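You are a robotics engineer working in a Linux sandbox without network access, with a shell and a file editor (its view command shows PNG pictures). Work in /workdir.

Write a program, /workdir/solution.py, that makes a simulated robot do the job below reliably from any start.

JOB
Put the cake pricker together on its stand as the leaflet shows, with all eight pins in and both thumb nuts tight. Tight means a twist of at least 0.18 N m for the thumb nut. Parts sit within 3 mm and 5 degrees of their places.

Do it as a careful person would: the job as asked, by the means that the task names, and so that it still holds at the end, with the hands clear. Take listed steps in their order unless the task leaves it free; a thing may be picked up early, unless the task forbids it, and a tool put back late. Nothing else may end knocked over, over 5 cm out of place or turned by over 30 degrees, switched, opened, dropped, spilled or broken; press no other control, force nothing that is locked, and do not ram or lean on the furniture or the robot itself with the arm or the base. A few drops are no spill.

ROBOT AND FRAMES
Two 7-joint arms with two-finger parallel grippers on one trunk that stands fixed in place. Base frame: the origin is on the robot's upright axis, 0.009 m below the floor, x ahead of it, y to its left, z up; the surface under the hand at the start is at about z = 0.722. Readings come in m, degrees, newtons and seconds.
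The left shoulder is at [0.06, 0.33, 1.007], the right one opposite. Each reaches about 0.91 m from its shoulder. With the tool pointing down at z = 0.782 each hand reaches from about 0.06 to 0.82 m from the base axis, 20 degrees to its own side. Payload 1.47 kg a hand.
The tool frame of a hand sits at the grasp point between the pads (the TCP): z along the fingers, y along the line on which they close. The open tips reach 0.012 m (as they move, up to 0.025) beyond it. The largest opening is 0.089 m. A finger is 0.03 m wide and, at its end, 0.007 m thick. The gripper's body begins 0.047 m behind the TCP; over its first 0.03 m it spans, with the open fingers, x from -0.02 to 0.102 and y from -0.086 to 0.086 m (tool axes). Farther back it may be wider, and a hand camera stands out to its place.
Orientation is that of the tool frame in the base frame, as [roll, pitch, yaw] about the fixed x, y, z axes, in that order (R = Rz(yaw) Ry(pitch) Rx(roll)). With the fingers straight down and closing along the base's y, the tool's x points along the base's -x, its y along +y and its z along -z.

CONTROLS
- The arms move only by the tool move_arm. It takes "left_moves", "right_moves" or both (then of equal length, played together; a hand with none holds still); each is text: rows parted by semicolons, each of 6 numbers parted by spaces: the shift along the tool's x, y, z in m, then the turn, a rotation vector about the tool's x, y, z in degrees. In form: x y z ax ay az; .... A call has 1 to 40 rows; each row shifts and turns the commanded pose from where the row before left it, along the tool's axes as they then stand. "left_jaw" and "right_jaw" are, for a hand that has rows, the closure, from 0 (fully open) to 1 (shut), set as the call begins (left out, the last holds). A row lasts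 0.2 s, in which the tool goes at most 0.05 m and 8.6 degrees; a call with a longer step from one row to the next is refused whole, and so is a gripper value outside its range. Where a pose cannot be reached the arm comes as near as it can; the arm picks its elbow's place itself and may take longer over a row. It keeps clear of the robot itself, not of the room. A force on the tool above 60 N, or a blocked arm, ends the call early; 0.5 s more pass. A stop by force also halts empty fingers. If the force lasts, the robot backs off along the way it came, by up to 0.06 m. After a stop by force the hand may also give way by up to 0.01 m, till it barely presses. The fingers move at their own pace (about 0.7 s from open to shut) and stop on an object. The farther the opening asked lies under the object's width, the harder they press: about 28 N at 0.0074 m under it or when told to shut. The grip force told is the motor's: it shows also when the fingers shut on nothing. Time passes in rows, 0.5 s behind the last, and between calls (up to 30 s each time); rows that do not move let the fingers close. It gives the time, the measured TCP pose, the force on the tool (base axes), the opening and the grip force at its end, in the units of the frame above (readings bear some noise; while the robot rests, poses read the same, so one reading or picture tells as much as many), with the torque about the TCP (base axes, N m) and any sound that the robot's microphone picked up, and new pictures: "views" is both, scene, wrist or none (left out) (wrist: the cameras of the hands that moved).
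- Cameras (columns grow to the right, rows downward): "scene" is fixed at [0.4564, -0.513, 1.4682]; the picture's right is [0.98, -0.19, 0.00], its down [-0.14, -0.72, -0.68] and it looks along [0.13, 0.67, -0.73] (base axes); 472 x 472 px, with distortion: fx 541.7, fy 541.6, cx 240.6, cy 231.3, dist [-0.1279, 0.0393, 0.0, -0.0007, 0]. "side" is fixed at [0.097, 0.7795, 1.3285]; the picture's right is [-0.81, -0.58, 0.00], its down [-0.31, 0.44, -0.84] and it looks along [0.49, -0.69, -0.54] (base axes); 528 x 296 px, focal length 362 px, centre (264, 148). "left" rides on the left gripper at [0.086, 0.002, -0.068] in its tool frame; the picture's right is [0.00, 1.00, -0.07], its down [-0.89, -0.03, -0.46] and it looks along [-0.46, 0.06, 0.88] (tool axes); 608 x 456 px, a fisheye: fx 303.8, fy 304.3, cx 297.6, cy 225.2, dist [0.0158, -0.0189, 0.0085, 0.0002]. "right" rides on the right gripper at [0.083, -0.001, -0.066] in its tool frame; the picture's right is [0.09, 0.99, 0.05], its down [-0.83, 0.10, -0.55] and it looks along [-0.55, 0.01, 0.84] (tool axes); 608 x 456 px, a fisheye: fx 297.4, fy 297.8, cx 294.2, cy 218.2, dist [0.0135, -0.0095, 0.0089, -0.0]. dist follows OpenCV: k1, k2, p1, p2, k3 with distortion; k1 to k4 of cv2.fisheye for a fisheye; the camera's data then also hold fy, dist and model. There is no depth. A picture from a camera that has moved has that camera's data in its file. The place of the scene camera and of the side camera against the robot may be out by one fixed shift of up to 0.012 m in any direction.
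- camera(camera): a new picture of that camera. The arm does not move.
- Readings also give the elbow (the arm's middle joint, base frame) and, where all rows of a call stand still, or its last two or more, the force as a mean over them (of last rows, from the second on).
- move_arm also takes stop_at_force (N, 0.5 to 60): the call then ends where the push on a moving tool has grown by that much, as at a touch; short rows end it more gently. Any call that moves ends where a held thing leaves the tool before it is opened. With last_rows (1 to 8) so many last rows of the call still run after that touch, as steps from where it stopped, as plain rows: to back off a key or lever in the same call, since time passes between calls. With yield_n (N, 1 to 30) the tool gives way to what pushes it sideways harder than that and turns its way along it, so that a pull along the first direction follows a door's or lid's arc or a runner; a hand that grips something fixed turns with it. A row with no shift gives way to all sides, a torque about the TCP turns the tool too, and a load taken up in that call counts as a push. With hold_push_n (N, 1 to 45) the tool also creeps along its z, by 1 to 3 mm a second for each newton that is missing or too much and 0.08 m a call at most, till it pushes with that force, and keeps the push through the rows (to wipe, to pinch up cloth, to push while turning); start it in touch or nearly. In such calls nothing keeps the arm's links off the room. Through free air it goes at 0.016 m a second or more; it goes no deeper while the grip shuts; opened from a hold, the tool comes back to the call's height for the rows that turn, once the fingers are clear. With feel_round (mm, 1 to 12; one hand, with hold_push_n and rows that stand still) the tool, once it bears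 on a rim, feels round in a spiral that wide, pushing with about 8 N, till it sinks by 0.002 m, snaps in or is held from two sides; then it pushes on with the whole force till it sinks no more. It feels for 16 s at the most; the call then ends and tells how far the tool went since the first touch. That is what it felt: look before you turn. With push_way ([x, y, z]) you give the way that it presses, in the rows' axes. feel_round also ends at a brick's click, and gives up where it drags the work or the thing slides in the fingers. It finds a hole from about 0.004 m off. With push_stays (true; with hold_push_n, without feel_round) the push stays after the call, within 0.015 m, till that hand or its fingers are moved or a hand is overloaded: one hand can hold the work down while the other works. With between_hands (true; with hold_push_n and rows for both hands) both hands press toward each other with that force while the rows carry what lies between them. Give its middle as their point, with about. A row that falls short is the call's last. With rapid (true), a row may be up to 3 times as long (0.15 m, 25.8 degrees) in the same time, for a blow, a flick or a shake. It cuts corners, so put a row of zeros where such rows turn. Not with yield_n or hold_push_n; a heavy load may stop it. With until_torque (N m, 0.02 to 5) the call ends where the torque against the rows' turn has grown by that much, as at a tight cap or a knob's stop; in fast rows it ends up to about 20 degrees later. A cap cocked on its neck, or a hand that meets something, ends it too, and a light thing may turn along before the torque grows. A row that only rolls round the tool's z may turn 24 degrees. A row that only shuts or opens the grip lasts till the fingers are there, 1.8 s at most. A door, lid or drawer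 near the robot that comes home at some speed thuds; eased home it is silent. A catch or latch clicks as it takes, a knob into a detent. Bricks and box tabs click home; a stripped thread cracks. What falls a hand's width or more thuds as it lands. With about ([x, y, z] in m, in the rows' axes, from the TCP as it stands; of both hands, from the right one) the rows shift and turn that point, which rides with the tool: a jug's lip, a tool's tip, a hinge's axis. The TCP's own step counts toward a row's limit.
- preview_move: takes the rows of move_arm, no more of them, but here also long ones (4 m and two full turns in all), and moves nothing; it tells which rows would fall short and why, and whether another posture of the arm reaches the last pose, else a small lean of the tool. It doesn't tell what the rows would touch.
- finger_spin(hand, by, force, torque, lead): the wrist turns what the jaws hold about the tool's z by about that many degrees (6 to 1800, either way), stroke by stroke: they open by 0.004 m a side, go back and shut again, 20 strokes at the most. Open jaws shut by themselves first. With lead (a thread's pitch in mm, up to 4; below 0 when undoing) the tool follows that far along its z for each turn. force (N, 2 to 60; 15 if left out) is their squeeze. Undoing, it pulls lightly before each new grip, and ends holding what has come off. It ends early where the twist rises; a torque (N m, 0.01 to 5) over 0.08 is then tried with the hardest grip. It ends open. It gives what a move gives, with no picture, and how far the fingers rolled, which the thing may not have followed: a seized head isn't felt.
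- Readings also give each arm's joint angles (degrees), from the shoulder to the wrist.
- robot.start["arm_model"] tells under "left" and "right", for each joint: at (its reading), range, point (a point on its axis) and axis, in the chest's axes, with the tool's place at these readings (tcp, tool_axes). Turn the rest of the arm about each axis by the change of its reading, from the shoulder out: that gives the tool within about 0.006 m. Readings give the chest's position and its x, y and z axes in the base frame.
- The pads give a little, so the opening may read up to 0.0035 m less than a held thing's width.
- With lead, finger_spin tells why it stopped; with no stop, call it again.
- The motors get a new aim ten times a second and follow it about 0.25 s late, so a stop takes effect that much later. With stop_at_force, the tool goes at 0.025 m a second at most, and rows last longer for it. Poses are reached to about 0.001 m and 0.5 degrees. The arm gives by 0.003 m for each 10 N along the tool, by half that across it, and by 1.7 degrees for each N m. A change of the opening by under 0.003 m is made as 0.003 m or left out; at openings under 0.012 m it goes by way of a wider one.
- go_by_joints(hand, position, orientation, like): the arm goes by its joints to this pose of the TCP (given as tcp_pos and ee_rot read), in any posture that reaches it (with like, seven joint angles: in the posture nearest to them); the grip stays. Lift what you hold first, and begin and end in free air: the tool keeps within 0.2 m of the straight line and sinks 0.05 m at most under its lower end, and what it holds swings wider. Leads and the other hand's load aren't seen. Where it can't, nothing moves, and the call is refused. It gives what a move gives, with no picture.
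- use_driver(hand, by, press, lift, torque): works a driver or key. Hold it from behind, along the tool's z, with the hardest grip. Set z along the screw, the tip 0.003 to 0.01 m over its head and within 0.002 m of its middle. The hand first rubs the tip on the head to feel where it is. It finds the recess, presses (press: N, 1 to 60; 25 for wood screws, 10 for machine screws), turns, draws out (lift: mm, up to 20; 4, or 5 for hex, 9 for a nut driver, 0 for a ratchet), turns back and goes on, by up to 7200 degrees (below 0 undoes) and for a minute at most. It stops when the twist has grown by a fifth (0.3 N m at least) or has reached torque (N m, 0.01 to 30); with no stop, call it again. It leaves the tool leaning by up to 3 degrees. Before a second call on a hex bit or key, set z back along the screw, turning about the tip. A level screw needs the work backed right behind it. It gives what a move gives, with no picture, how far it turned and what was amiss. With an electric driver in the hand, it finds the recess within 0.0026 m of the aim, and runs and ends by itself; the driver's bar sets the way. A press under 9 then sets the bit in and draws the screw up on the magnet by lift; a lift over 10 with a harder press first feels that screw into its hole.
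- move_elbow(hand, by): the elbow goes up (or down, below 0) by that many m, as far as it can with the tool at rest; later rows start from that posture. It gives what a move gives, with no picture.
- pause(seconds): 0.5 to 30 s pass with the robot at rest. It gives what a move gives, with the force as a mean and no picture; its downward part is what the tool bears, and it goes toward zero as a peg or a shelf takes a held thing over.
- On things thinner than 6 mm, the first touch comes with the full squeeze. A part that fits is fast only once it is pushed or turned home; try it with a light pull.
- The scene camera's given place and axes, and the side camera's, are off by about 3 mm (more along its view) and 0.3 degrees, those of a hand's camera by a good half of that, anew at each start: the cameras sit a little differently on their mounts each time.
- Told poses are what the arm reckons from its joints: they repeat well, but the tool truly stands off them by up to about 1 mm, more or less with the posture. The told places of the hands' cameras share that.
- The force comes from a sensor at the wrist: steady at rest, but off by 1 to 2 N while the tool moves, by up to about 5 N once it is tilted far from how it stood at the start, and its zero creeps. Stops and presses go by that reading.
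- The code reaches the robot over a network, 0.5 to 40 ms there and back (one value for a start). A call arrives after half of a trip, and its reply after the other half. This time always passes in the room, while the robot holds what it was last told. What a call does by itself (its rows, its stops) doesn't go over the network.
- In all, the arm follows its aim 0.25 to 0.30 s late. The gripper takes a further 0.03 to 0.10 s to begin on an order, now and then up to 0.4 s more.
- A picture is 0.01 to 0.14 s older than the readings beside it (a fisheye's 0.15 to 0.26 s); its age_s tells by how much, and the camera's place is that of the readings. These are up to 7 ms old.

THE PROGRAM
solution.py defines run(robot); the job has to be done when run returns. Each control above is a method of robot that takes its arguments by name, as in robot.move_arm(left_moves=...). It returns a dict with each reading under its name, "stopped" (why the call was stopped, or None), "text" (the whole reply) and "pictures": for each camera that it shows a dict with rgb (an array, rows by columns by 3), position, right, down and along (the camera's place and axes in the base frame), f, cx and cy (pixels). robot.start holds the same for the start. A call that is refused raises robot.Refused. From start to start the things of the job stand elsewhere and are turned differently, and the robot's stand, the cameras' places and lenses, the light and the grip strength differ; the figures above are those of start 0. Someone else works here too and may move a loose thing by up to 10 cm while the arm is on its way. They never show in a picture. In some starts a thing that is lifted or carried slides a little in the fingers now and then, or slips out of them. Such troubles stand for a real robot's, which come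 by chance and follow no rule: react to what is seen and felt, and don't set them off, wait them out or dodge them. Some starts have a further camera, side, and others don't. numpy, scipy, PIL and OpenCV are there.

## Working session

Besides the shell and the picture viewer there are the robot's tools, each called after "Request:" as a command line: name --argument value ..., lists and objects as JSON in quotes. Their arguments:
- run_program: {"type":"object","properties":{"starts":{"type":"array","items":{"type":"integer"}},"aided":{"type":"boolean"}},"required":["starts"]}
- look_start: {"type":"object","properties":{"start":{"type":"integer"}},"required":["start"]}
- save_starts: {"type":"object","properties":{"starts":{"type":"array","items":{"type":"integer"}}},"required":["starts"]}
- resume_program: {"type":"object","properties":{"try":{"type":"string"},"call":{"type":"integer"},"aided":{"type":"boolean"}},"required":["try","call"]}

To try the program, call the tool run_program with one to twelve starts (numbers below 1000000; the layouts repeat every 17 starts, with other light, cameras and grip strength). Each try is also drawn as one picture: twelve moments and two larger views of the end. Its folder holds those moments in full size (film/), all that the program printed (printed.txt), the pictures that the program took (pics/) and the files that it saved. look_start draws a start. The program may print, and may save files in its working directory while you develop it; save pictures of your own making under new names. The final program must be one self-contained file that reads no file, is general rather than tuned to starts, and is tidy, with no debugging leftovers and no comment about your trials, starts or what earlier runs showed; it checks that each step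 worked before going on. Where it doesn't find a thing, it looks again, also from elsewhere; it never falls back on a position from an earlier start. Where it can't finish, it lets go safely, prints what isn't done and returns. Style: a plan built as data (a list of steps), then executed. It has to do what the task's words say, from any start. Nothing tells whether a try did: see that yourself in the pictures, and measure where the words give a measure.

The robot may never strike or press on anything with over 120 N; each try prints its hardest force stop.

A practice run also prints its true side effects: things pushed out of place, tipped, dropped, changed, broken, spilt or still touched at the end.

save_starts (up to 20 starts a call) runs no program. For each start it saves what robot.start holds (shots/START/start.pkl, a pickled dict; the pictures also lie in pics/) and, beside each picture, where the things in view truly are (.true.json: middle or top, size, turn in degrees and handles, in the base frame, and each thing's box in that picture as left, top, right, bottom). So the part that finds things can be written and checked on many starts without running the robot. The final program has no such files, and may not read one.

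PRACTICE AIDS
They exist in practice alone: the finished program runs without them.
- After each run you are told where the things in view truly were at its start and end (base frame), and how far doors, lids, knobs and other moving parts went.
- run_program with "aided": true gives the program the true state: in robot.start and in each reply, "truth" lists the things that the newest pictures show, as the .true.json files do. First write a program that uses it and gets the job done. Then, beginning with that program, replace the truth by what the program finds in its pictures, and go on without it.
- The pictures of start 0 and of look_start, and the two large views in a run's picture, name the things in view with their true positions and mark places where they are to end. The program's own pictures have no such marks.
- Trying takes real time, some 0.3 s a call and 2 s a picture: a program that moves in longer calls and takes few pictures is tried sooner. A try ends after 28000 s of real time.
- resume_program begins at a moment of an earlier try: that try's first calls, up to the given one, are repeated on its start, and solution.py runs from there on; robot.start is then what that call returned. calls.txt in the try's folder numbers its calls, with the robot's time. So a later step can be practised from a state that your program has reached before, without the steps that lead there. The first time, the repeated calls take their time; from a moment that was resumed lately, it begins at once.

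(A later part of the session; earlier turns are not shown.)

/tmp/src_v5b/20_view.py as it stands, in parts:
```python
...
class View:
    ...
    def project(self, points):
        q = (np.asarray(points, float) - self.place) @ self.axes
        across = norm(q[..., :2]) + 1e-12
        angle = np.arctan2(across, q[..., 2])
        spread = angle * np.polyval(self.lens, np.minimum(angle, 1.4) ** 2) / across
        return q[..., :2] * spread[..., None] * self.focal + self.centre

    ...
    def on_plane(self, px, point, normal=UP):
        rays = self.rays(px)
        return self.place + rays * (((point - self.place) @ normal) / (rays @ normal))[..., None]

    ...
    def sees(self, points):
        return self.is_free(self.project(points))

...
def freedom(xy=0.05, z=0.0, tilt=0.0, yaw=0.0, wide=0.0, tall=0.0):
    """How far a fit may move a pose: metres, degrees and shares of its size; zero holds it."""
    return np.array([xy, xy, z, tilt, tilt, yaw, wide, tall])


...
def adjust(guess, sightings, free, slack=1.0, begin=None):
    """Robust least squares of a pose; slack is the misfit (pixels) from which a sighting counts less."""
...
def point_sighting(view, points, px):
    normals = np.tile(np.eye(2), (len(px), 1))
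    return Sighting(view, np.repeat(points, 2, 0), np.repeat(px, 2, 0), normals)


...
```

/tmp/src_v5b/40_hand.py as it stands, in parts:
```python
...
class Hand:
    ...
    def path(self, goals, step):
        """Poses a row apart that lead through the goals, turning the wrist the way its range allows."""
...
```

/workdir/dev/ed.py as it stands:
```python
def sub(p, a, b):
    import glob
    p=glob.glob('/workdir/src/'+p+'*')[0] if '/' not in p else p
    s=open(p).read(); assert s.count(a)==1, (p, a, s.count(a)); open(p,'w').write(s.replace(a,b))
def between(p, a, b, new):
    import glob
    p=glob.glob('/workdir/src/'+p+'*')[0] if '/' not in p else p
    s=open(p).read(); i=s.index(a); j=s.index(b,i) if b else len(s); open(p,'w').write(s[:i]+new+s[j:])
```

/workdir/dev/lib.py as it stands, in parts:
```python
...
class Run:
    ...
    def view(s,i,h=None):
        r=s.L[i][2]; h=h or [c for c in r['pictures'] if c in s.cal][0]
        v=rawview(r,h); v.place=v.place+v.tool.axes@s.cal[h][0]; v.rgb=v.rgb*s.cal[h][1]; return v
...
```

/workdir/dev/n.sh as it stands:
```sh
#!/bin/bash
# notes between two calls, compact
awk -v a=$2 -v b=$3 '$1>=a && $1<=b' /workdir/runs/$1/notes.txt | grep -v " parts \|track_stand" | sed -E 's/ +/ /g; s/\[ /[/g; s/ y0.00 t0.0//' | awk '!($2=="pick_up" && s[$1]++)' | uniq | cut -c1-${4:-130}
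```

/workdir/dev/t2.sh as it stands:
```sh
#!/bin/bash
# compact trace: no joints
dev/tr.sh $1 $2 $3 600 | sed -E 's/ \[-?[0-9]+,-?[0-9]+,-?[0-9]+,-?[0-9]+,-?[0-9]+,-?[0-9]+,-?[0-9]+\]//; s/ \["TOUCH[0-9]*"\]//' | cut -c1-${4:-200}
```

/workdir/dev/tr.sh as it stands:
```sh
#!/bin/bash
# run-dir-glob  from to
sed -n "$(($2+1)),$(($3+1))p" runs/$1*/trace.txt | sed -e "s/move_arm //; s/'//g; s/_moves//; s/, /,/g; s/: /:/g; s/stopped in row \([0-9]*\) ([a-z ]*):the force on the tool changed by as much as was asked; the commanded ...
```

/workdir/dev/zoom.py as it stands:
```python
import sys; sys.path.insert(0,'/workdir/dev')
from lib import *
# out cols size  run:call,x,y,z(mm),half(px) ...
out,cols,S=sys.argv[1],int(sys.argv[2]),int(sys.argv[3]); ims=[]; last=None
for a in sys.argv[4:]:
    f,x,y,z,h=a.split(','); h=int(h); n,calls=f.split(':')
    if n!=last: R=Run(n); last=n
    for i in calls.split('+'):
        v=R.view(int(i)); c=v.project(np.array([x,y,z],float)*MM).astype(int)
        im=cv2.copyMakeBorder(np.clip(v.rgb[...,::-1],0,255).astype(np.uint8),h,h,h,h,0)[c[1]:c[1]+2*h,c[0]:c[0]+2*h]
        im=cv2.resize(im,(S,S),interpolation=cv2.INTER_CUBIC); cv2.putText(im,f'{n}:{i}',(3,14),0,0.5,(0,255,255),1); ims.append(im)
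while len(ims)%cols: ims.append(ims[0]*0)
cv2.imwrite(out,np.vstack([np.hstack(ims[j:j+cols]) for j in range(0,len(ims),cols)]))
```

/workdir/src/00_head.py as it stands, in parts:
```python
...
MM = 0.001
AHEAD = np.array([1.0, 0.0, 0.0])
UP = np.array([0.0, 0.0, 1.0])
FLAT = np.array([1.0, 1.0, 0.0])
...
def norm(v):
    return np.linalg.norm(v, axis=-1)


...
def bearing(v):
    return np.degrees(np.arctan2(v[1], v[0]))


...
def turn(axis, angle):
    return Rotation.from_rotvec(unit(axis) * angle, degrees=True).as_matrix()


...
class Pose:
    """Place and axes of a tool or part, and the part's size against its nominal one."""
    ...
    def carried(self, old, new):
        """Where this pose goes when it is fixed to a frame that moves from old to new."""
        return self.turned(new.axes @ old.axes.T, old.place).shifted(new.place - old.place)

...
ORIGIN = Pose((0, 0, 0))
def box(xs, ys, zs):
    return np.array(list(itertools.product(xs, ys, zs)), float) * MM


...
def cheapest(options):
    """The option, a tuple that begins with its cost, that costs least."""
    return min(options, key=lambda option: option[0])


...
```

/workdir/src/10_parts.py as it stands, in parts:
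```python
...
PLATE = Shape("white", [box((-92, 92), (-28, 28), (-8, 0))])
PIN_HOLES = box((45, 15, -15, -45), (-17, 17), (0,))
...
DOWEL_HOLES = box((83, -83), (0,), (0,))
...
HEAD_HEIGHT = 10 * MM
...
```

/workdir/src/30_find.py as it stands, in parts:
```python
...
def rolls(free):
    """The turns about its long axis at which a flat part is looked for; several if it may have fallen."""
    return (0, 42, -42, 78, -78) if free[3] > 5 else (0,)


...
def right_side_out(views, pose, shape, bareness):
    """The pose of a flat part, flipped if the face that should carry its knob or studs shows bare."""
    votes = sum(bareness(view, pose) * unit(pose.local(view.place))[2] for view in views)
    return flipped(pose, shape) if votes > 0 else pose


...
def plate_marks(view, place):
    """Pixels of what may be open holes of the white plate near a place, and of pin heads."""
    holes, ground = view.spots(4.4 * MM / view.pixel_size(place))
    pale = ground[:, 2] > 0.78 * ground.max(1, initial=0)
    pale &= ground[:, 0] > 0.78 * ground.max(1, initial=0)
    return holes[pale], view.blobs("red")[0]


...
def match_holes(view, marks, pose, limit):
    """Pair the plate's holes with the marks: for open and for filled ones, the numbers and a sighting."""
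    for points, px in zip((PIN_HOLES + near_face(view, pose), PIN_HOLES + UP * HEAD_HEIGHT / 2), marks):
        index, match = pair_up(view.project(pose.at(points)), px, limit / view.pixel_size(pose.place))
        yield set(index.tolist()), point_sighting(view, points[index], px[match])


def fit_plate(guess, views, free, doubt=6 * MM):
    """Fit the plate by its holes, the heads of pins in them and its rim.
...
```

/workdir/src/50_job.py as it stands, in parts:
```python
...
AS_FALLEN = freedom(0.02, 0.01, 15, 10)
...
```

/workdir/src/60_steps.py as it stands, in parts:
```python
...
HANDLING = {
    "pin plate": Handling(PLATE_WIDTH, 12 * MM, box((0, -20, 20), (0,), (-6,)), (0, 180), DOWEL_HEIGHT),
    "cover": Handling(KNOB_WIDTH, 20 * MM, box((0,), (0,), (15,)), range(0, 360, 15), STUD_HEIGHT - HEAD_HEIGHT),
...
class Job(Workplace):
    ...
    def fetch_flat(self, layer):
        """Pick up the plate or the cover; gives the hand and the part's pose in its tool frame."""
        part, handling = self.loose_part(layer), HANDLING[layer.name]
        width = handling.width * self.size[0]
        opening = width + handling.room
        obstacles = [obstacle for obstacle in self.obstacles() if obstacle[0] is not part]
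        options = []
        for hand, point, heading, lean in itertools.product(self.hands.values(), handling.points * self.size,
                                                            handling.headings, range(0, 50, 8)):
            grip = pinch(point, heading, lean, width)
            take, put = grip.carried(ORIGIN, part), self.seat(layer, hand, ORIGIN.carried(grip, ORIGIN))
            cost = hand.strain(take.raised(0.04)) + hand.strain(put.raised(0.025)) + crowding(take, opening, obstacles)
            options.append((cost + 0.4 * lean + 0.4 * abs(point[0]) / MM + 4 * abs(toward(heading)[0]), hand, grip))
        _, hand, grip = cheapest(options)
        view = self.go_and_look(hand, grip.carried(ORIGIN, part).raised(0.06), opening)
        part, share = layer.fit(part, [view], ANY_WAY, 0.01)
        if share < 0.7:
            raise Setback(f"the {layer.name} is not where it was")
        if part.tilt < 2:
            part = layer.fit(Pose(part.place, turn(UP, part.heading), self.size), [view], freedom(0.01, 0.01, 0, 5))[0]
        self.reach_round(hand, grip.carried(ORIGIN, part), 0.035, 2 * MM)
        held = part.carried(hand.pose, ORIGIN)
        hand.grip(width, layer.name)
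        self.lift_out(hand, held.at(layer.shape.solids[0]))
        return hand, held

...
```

```bash
cd /workdir; dev/n.sh 044_start27 11 60 110 | grep -v "stock\|STEP"; dev/t2.sh 044_start27 28 29 170; dev/t2.sh 044_start27 58 59 170; for r in 029 039; do grep -m2 "fetch_flat" runs/${r}_start27/notes.txt;  dev/t2.sh ${r}_start27 12 16 170 | grep -B1 "jaw:1.0"; done; python3 - <<'EOF'
import sys,glob,re,os; sys.path.insert(0,'/workdir/dev')
from lib import *
for d in sorted(glob.glob('runs/0[234][0-9]*')):
    if not os.path.exists(d+'/notes.txt'): continue
    L=open(d+'/notes.txt').read(); s=int(d.split('start')[1])
    m=re.search(r'parts \[(.*?)\]',L); f=re.findall(r'fetch_flat plate \[(.*?)\]',L); t=re.search(r'table ([\d.]+) \[(.*?)\]',L)
    if not(m and f and t): continue
    size=np.array(m.group(1).split(),float); tz=float(t.group(1))*1000; z=float(f[1].split()[2])
    g=[l for l in open(d+'/trace.txt') if "_jaw': 1.0" in l][0]; w=re.findall(r"\] ([\d.]+) ([\d.]+)",g)[0][0]
    print(d[5:],size,'table %.1f stand %s plate %.1f above table/tall %.1f'%(tz,t.group(2).split()[2],z,(z-tz)/size[2]),'w',w,'%.3f'%(float(w)/.056))
EOF
ls runs/044_start27; ls shots
```

```text
11 measure_stand [653.8 155.5 767.8] y80.36 t0.0 d [-0.6 -1.5 0.7] q0.87
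11 measure_stand [653.1 155.2 767.9] y80.25 t0.0 d [-0.7 -0.3 0.1] q0.99
12 fetch_flat plate [592. 441.5 737.2] y79.79 t0.6 d [-0.5 1.7 0.2] q1.00
12 fetch_flat plate [591.9 440.8 737.1] y79.79 t0.0 d [-0.1 -0.7 -0.1] q1.00
15 FAILED the left hand did not get a proper hold of the pin plate
26 fetch_flat plate [595.1 442. 736.9] y79.15 t0.4 d [-0.3 1.4 0. ] q1.00
26 fetch_flat plate [595.2 442.6 736.9] y79.17 t0.0 d [0.1 0.6 0.1] q1.00
29 FAILED the left hand did not get a proper hold of the pin plate
56 fetch_flat plate [602.7 440.6 736.3] y-100.67 t0.5 d [-0.6 1.9 3.2] q1.00
56 fetch_flat plate [602.7 440.6 736.2] y-100.69 t0.0 d [-0. 0. -0.1] q1.00
59 FAILED the left hand did not get a proper hold of the pin plate
28 {left:14,saf:3} 80.4 [0.5955,0.4419,0.7538] [-179.9,-0.1,79.3] [0.1,0.1,0.2] [-0.01,0.0,0.0] 0.066 0.0  
29 {left:3,left_jaw:1.0} 82.4 [0.5964,0.4426,0.7578] [179.7,-0.1,79.3] [-0.8,0.2,6.4] [-0.09,0.04,-0.01] 0.0 22.0  
58 {left:14,saf:3} 181.7 [0.6029,0.4393,0.7536] [179.9,-0.1,79.2] [0.2,0.0,0.4] [-0.01,0.03,0.0] 0.0655 0.1  
59 {left:3,left_jaw:1.0} 183.4 [0.6041,0.4392,0.7577] [179.9,0.0,79.2] [-0.4,-0.7,7.4] [-0.05,0.07,0.02] 0.0 22.0  
12    fetch_flat plate [591.6 441.3 736.6] y-100.24 t0.5 d [-1.6  1.3 -0.5] q1.00
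12    fetch_flat plate [591.5 440.6 736.4] y-100.24 t0.0 d [-0.1 -0.7 -0.3] q1.00
14 {left:14,saf:3} 43.5 [0.5923,0.4409,0.7526] [179.9,0.0,79.6] [0.0,0.0,0.3] [0.0,-0.01,-0.01] 0.066 0.1  
15 {left:3,left_jaw:1.0} 44.9 [0.5923,0.4409,0.7527] [180.0,0.0,79.6] [0.2,0.1,0.2] [-0.05,0.03,0.0] 0.0545 28.4  
12    fetch_flat plate [591.7 441.3 736.9] y-100.20 t0.6 d [-0.9  0.9 -0.4] q1.00
12    fetch_flat plate [591.6 440.5 736.7] y-100.21 t0.0 d [-0.1 -0.7 -0.2] q1.00
14 {left:14,saf:3} 44.6 [0.5919,0.4402,0.7531] [-179.9,-0.2,79.8] [-0.1,0.1,0.3] [-0.01,-0.02,0.0] 0.066 0.0  
15 {left:3,left_jaw:1.0} 45.9 [0.5919,0.4402,0.753] [-179.8,-0.2,79.8] [0.2,0.2,0.1] [-0.04,0.02,0.0] 0.0545 27.5  
039_start18 [0.97 0.97 0.98] table 698.5 stand 755.5 plate 725.3 above table/tall 27.3 w 0.0544 0.971
039_start25 [0.97 0.97 0.99] table 754.9 stand 812.4 plate 783.3 above table/tall 28.7 w 0.0543 0.970
039_start26 [1.01 1.01 1.08] table 785.9 stand 848.4 plate 814.3 above table/tall 26.4 w 0.0564 1.007
039_start27 [0.96 0.96 0.98] table 710.2 stand 767.3 plate 736.7 above table/tall 27.0 w 0.0545 0.973
042_start18 [0.97 0.97 0.98] table 699.2 stand 755.9 plate 725.2 above table/tall 26.6 w 0.0544 0.971
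042_start20 [1.01 1.01 1.08] table 791.6 stand 854.2 plate 820.7 above table/tall 26.9 w 0.0572 1.021
042_start22 [0.93 0.93 1.02] table 699.0 stand 758.2 plate 727.2 above table/tall 27.6 w 0.052 0.929
042_start28 [0.9  0.9  1.02] table 702.5 stand 761.5 plate 730.4 above table/tall 27.4 w 0.0504 0.900
043_start18 [0.95 0.95 0.96] table 698.8 stand 754.4 plate 727.8 above table/tall 30.3 w 0.0533 0.952
043_start20 [1.01 1.01 1.07] table 790.7 stand 852.9 plate 819.6 above table/tall 26.9 w 0.0572 1.021
043_start22 [0.93 0.93 1.03] table 698.9 stand 758.5 plate 727.3 above table/tall 27.7 w 0.052 0.929
043_start27 [0.96 0.96 0.99] table 709.7 stand 767.4 plate 736.8 above table/tall 27.2 w 0.0 0.000
044_start22 [0.93 0.93 1.02] table 699.0 stand 758.1 plate 727.3 above table/tall 27.8 w 0.052 0.929
044_start24 [0.97 0.97 1.  ] table 707.6 stand 765.6 plate 734.5 above table/tall 26.9 w 0.0544 0.971
044_start27 [0.96 0.96 0.98] table 711.0 stand 767.8 plate 737.1 above table/tall 26.6 w 0.0 0.000
044_start28 [0.9  0.9  1.02] table 702.2 stand 761.3 plate 730.1 above table/tall 27.4 w 0.0504 0.900
calls.txt
film
film.png
log.pkl
notes.txt
pics
printed.txt
solution.py
trace.txt
0
1
10
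1005
11
12
13
14
15
16
17
2
22
28
3
34
39
4
5
6
7
8
9
```

```bash
cd /workdir/dev; python3 - <<'EOF'
from ed import *
sub('60','box((0, -20, 20), (0,), (-6,))','box((0, -20, 20), (0,), (-10,))')
sub('60','grip.carried(ORIGIN, part), 0.035, 2 * MM)','grip.carried(ORIGIN, part), 0.035, 5 * MM)')
EOF
cd ..; cat > dev/f.sh <<'EOF'
#!/bin/bash
# compact account of flat-part drops
grep -v "track_stand\|stock\|STEP\|check_load\|FAILED survey\|measure_stand\|fetch_flat\|on purpose" /workdir/runs/$1/notes.txt | sed -E "s/ +/ /g; s/\[ /[/g; s/parts \[[^]]*\] \[(None|'[^']*')?.*/p \1/; s/\.[0-9]*//g; s/LET FALL/FALL/" | tr -d "'" | awk '{k=substr($3,1,3) substr($4,1,2); if ($2=="p" && k==last) next; last=k; printf "%s; ", substr($0,1,70)}'; echo
EOF
chmod +x dev/f.sh; for s in 22 27 24 28; do echo == $s; dev/f.sh 044_start$s; done; python3 - <<'EOF'
import sys; sys.path.insert(0,'/workdir/dev')
from lib import *
R=Run('44_22'); print([(i,list(R.L[i][2]['pictures'])[0][0],bool(R.view(i).sees([.576,.42,.71])[0])) for i in range(35,60) if R.L[i][2]['pictures']])
EOF
```

```text
== 22
11 p [565 557 727] y75 t0; 17 FALL [565 557 874]; 27 p [549 564 727] y83 t0; 34 FAILED the left hand was stopped: stopped in row 9 (left hand): the; 42 p None; 59 FAILED the pin plate is not to be seen; 67 p None; 83 FAILED the pin plate is not to be seen; 91 p None; 107 FAILED the pin plate is not to be seen; 116 p None; 141 FALL [633 494 902]; 151 p None; 176 FALL [582 325 902]; 186 p None; 208 FALL [575 305 810]; 220 p None; 242 FALL [548 299 902]; 253 p None; 277 FALL [543 295 901]; 288 p None; 312 FALL [608 292 867]; 324 p None; 
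== 27
11 p [592 439 737 ] y79 t0; 15 FAILED the left hand did not get a proper hold of the pin plate; 25 p [595 440 736] y79 t1; 29 FAILED the left hand did not get a proper hold of the pin plate; 39 p [603 439 733] y-100 t3; 59 FAILED the left hand did not get a proper hold of the pin plate; 69 p [608 437 733] y77 t1; 93 FALL [718 442 906]; 103 p [608 438 737] y77 t1; 110 FALL [652 305 907]; 120 p [608 440 733] y-102 t1; 127 FALL [587 284 908]; 137 p [608 441 735] y-102 t5; 144 FALL [598 255 908]; 156 p [608 440 735 ] y-102 t4; 163 FALL [581 170 909]; 173 p [608 440 733] y-102 t1; 181 FALL [633 159 880]; 194 p [608 440 733 ] y77 t1; 
== 24
11 p [535 411 734] y-96 t0; 18 FALL [542 233 908]; 28 p None; 44 p [539 213 750] y-151 t24; 49 FALL [532 210 827]; 61 p None; 78 p [539 213 750] y-150 t23; 83 FALL [535 208 826]; 95 p None; 111 p [541 209 750] y-149 t24; 117 FALL [519 194 908]; 129 p None; 146 p [552 170 731] y15 t140; 167 p [459 172 716] y179 t0; 173 FALL [458 171 908]; 195 sits plate [613 168 773] y92 t0 d [0 -0 -0] q1; 201 FALL [641 434 908]; 219 FALL [578 167 876]; 231 p [435 153 734] y106 t105; 253 p [455 156 713] y2 t0; 260 FALL [541 168 878]; 270 p [521 169 713] y91 t5; 277 FALL [538 167 908]; 287 p [535 181 713] y92 t0; 295 FALL [613 171 851]; 310 p [535 186 713] y92 t5; 322 sits cover [615 169 788] y92 t0 d [0 0 0] q0; 
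== 28
11 p [636 327 729] y-57 t0; 27 FALL [634 330 878]; 37 p [664 350 733] y-60 t152; 77 p [558 48 709] y0 t0; 94 FALL [553 47 866]; 104 p None; 112 p [544 56 709] y-172 t0; 123 FALL [657 39 836]; 135 p [655 40 716] y151 t5; 154 FALL [637 48 816]; 165 p [651 44 717] y145 t5; 183 FALL [646 39 840]; 195 p [655 39 717 ] y0 t5; 218 sits plate [709 34 769] y85 t0 d [0 -0 -0] q1; 225 FALL [698 231 906]; 235 p [696 199 713] y125 t6; 243 p [696 200 713] y125 t4; 252 FALL [688 187 880]; 262 p [671 166 707] y159 t0; 277 FALL [673 170 810]; 289 p [676 168 706] y161 t0; 308 FALL [657 116 906]; 319 p [628 89 707] y74 t1; 327 p [627 90 707] y74 t5; 335 FALL [624 90 810]; 347 p [629 89 707] y73 t4; 365 FALL [707 34 872]; 
[(37, 'r', False), (38, 'r', True), (41, 'l', True), (42, 'l', False), (45, 'l', False), (46, 'l', True), (49, 'r', False), (50, 'r', False), (53, 'r', False), (54, 'r', False), (55, 'r', False), (58, 'l', True), (59, 'l', True)]
```

```bash
cd /workdir; python3 dev/zoom.py /tmp/m.png 6 260 44_22:41+46+58+59,576,420,712,130 44_24:27+28,539,213,750,130 44_24:145+146,552,170,731,130 44_24:167,459,172,716,130 44_24:230+231,435,153,734,130 44_28:37,664,350,733,130; dev/t2.sh 044_start24 151 160 150;  dev/t2.sh 044_start28 42 52 150
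```

```text
151 {left:18,left_jaw:0.663} 475.1 [0.5138,0.1004,0.7815] [-126.8,-15.8,-1.1] [0.0,0.7,-0.5] [0.0,-0.01,-0.04] 0.0296 0.0  
152 {left:16,saf:3} 478.9 [0.5211,0.1333,0.7583] [-126.8,-15.8,-1.1] [-0.2,0.7,-0.2] [-0.05,-0.03,-0.06] 0.0296 0.0  
153 {left:3,left_jaw:1.0} 480.4 [0.5211,0.1332,0.7582] [-126.8,-15.8,-1.1] [-0.3,0.6,-0.2] [-0.04,-0.03,-0.06] 0.0081 28.4  
154 {left:7} 482.4 [0.5207,0.1328,0.8175] [-126.8,-15.7,-1.1] [-0.1,0.6,-1.2] [-0.05,0.01,-0.04] 0.0081 27.8  
155 {left:22} 487.3 [0.4238,0.1937,0.8224] [133.2,-13.7,14.3] [-0.2,0.9,-1.0] [-0.05,0.01,-0.02] 0.0081 27.8  
156 {left:3} 488.4 [0.4236,0.1938,0.8241] [133.2,-13.7,14.3] [-0.6,0.6,-0.9] [-0.03,-0.02,0.03] 0.0081 27.7  
157 {left:26,saf:3} 494.0 [0.4241,0.1948,0.7563] [132.7,-13.8,14.4] [-0.3,1.2,0.2] [-0.11,0.07,-0.05] 0.0081 28.1 TOUCH26
158 {left:3,left_jaw:0.819} 495.4 [0.424,0.1947,0.7562] [132.7,-13.7,14.3] [-0.2,1.0,-0.6] [-0.11,-0.03,-0.03] 0.0155 0.1  
159 {left:6} 497.1 [0.4057,0.2317,0.793] [132.7,-13.8,14.4] [-0.1,0.6,0.1] [-0.04,-0.01,-0.03] 0.0155 0.1  
160 {left:16} 500.8 [0.4004,0.5593,0.9891] [-179.8,0.0,34.0] [-0.3,0.5,-0.4] [-0.07,-0.04,-0.02] 0.0155 0.1  
42 {left:11} 116.5 [0.4007,0.5597,0.9834] [-179.9,0.0,34.2] [0.0,-0.2,0.0] [0.03,0.01,-0.01] 0.0888 0.0  
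43 move_elbow {hand:left,by:0.3} 117.3 [0.4008,0.5597,0.9834] [-179.8,0.0,34.2] [-0.1,-0.2,0.0] [0.04,-0.01,-0.01] 0.0888 0.1  [left hand out of reach
44 {right:13,right_jaw:0.0,V} 120.5 [0.7207,-0.3203,0.9732] [179.9,-37.8,0.6] [0.3,-0.2,0.0] [0.01,0.09,0.03] 0.0888 0.0  
45 {right:8,right_jaw:0.0,V} 122.7 [0.7208,-0.0999,0.9729] [180.0,-39.9,9.6] [0.7,-0.1,-0.1] [0.0,0.11,0.02] 0.0888 0.1  
46 {right:17} 137.5 [0.4012,-0.5601,0.9851] [179.8,0.3,-34.0] [0.3,-0.3,-0.3] [0.04,0.04,-0.01] 0.0888 0.1  
47 {right:3} 138.7 [0.4001,-0.56,0.982] [-179.9,0.0,-34.0] [0.4,0.0,-0.1] [0.01,0.07,0.0] 0.0888 0.0  
48 move_elbow {hand:right,by:0.3} 139.8 [0.4001,-0.5596,0.9817] [-179.9,0.0,-34.0] [0.1,0.0,-0.5] [0.0,0.01,0.0] 0.0888 0.1  [right hand out of reach,
49 {left:13,left_jaw:0.0,V} 142.9 [0.4629,0.4136,0.8861] [179.9,-33.2,2.1] [0.0,-0.2,0.1] [0.06,0.02,0.04] 0.0888 0.0  
50 {left:6,V} 144.7 [0.4679,0.2736,0.8858] [180.0,-33.2,2.0] [-0.2,-0.1,0.0] [0.03,-0.01,0.03] 0.0888 0.1  
51 {left:6,V} 146.8 [0.6076,0.2784,0.8862] [-179.9,-9.8,2.0] [-0.2,-0.2,0.0] [0.04,-0.02,0.01] 0.0888 0.0  
52 {left:6,V} 148.6 [0.6025,0.4181,0.8857] [-179.9,-9.8,2.1] [-0.2,-0.2,-0.1] [0.04,-0.02,0.01] 0.0888 0.1  
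```

View /tmp/m.png

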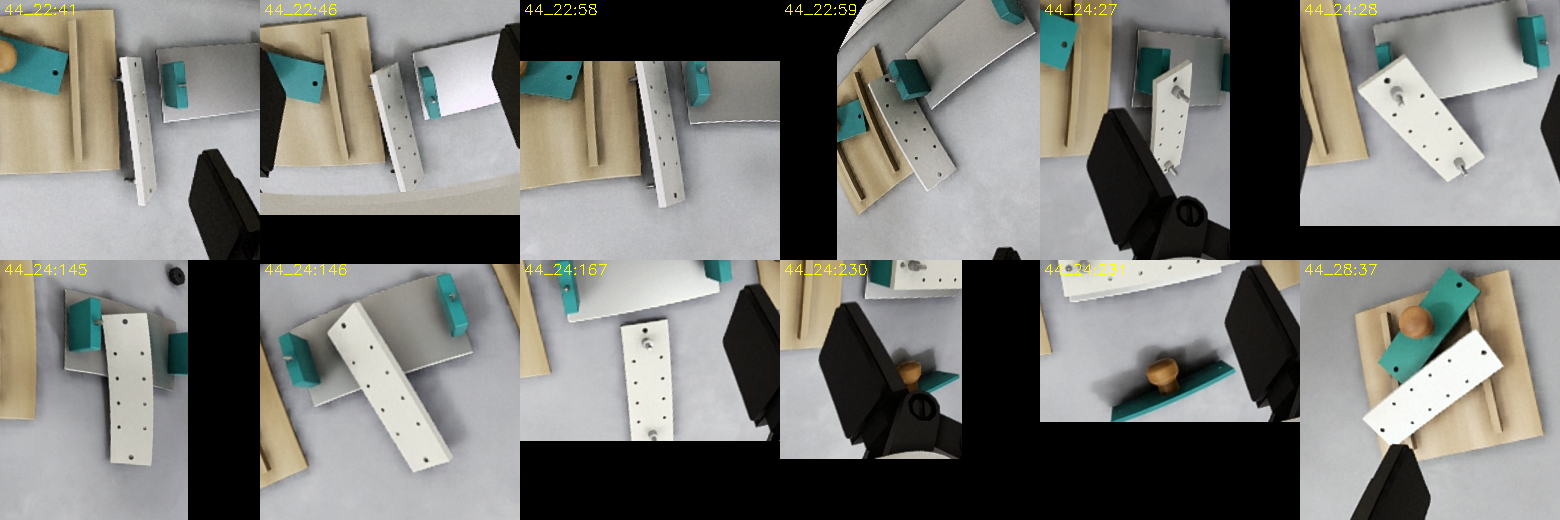

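```bash
cd /workdir/dev; python3 - <<'EOF'
from ed import *
between('30','def find_plate','def find_shaft','''def match_grid(points, length):
    """Where the plate's pin holes are if their grid, seen at any slant, covers most of the points; else None."""
    apart = norm(points[:, None] - points[None])
    rows, columns = np.abs(apart / length - 1) < 0.25, np.abs(apart / length - 0.35) < 0.27
    first, last, across = (points[k][:, None] for k in np.nonzero(rows[:, :, None] & columns[:, None]))
    x, y = ((np.vstack([PIN_HOLES, DOWEL_HOLES]) - PIN_HOLES[0])[:, :2] / (PIN_HOLES[7] - PIN_HOLES[0])[:2]).T
    grids = first + x[:, None] * (last - first) + y[:, None] * (across - first)
    grids = grids[np.cross(across - first, last - first)[:, 0, 2] > 0.08 * length ** 2]
    miss = norm(grids[:, :, None] - points).min(2, initial=1) / (3 * MM)
    score = np.where(miss < 1, 1 - 0.1 * miss, 0).sum(1)
    return grids[score.argmax(), :len(PIN_HOLES)] if score.max(initial=0) > 6 else None


def find_plate(views, height, size, free):
    """The plate, found by its holes; unless it lies level, two views have to agree on it."""
    options = [(0, None)]
    for view in views:
        holes, heads = plate_marks(view, view.place * FLAT + UP * (1.2 * height - 0.2 * view.place[2]))
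        points = np.vstack([view.on_plane(holes, UP * height), view.on_plane(heads, UP * (height + HEAD_HEIGHT / 2))])
        points = points[np.argsort(norm(points - view.place))[:70]] * FLAT + UP * height
        grid = match_grid(points, np.ptp(PIN_HOLES[:, 0]) * size[0])
        for roll in rolls(free) * (grid is not None):
            guess = Pose(grid.mean(0), turn(UP, bearing(grid[0] - grid[6])) @ turn(AHEAD, roll), size)
            guess = adjust(guess, [point_sighting(view, PIN_HOLES, view.project(grid))], free, 2.0)[0]
            pose, share = fit_plate(guess, views, free)
            matches = [match_holes(other, plate_marks(other, pose.place), pose, 2 * MM) for other in views]
            count = sum(len(numbers) for numbers, _ in itertools.chain(*matches))
            if share > 0.8 and (pose.tilt < 6 or count > 10):
                options.append((-count, pose))
    best = cheapest(options)[1]
    return best and right_side_out(views, best, PLATE, plate_bareness)


''')
EOF
cd ..; cat > /tmp/p2.py <<'EOF'
import sys,re; sys.path.insert(0,'/workdir/dev')
from lib import *
for n in sys.argv[1:]:
    R=Run(n); L=open(f'runs/0{n.replace("_","_start")}/notes.txt').readlines(); prev=-99; out=[]; p=None
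    for a,b in zip(L,L[1:]):
        if ' stock ' not in a: continue
        e=int(a.split()[0]); first=e-prev>10 or k==3
        if first: views=[]; k=0; p=None
        ids=[j for j in range(max(1,e-9,prev+1),e+1) if R.L[j][2]['pictures']][-5:]; prev=e; k+=1
        m=re.search(r"\] \[(None|'[^']*'), (None|'[^']*')\] \[",b)
        if not m or p or e>200 or n=='44_22' and e>70: continue
        table=float(a.split()[4]); size=np.array(re.search(r'\[(.*?)\]',b).group(1).split(),float)
        views+=[R.view(j) for j in ids]
        t=time.time(); p=find_plate(views,table+.026*size[2],size,AS_FALLEN if e>20 else freedom(0.02, 0.01, 2, 10))
        out.append('%d/%d %.0fs %s'%(e,k,time.time()-t,p and '%d,%d,%d t%.0f'%(*p.place*1000,p.tilt)))
    print(n,'; '.join(out))
EOF
python3 /tmp/p2.py 43_18 43_20 43_22 43_27 44_22 44_24 44_28 39_25 39_26 29_18
```

```text
43_18 11/1 0s 496,443,726 t0; 41/1 2s 570,168,714 t4; 61/1 1s 586,167,714 t5; 81/1 1s 532,175,712 t3
43_20 11/1 0s 519,491,819 t1; 38/1 1s 550,348,810 t10; 67/1 2s 599,190,805 t5; 98/1 2s 660,177,807 t0; 129/1 4s 615,199,808 t4; 183/2 3s 678,177,862 t1
43_22 11/1 1s 565,557,727 t0; 27/1 2s 553,546,726 t0; 45/1 2s 553,546,727 t0; 62/1 1s 590,262,722 t139; 86/1 1s 590,263,720 t139; 111/1 1s 590,263,720 t140; 147/1 2s 597,294,723 t140
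43_27 11/1 0s 591,439,732 t0; 25/1 1s 606,437,733 t1; 42/1 2s 645,399,736 t161; 59/1 2s 589,302,733 t135; 83/1 1s 589,303,732 t137; 109/1 3s 589,302,734 t135; 144/1 2s 546,264,719 t1; 164/1 2s 580,182,722 t4
44_22 11/1 1s 565,557,726 t0; 27/1 2s 549,564,727 t1; 42/1 0s None; 50/2 0s None; 59/3 3s 578,412,721 t121; 67/1 0s None
44_24 11/1 0s 535,412,734 t0; 28/1 1s None; 36/2 2s None; 44/3 6s 539,213,750 t24; 61/1 1s None; 70/2 2s None; 78/3 6s 539,213,750 t24; 95/1 1s None; 103/2 2s None; 111/3 7s 541,210,750 t24; 129/1 2s 552,170,731 t140; 167/1 1s 458,173,716 t1; 183/1 1s 457,172,715 t0
44_28 11/1 0s 636,327,729 t0; 37/1 1s 664,350,733 t152; 77/1 0s None; 85/2 1s 559,47,709 t1; 104/1 0s None; 112/2 2s 544,56,709 t0; 135/1 2s 655,40,716 t5; 165/1 2s 651,44,717 t5; 195/1 2s 655,39,717 t5
39_25 11/1 0s 564,423,783 t0; 39/1 2s 631,156,819 t0; 115/1 4s 631,158,820 t2; 134/1 2s 631,156,819 t0
39_26 11/1 0s 599,359,813 t0; 73/3 0s None; 165/2 2s 684,72,857 t1; 197/2 1s 683,70,857 t2
29_18 
```

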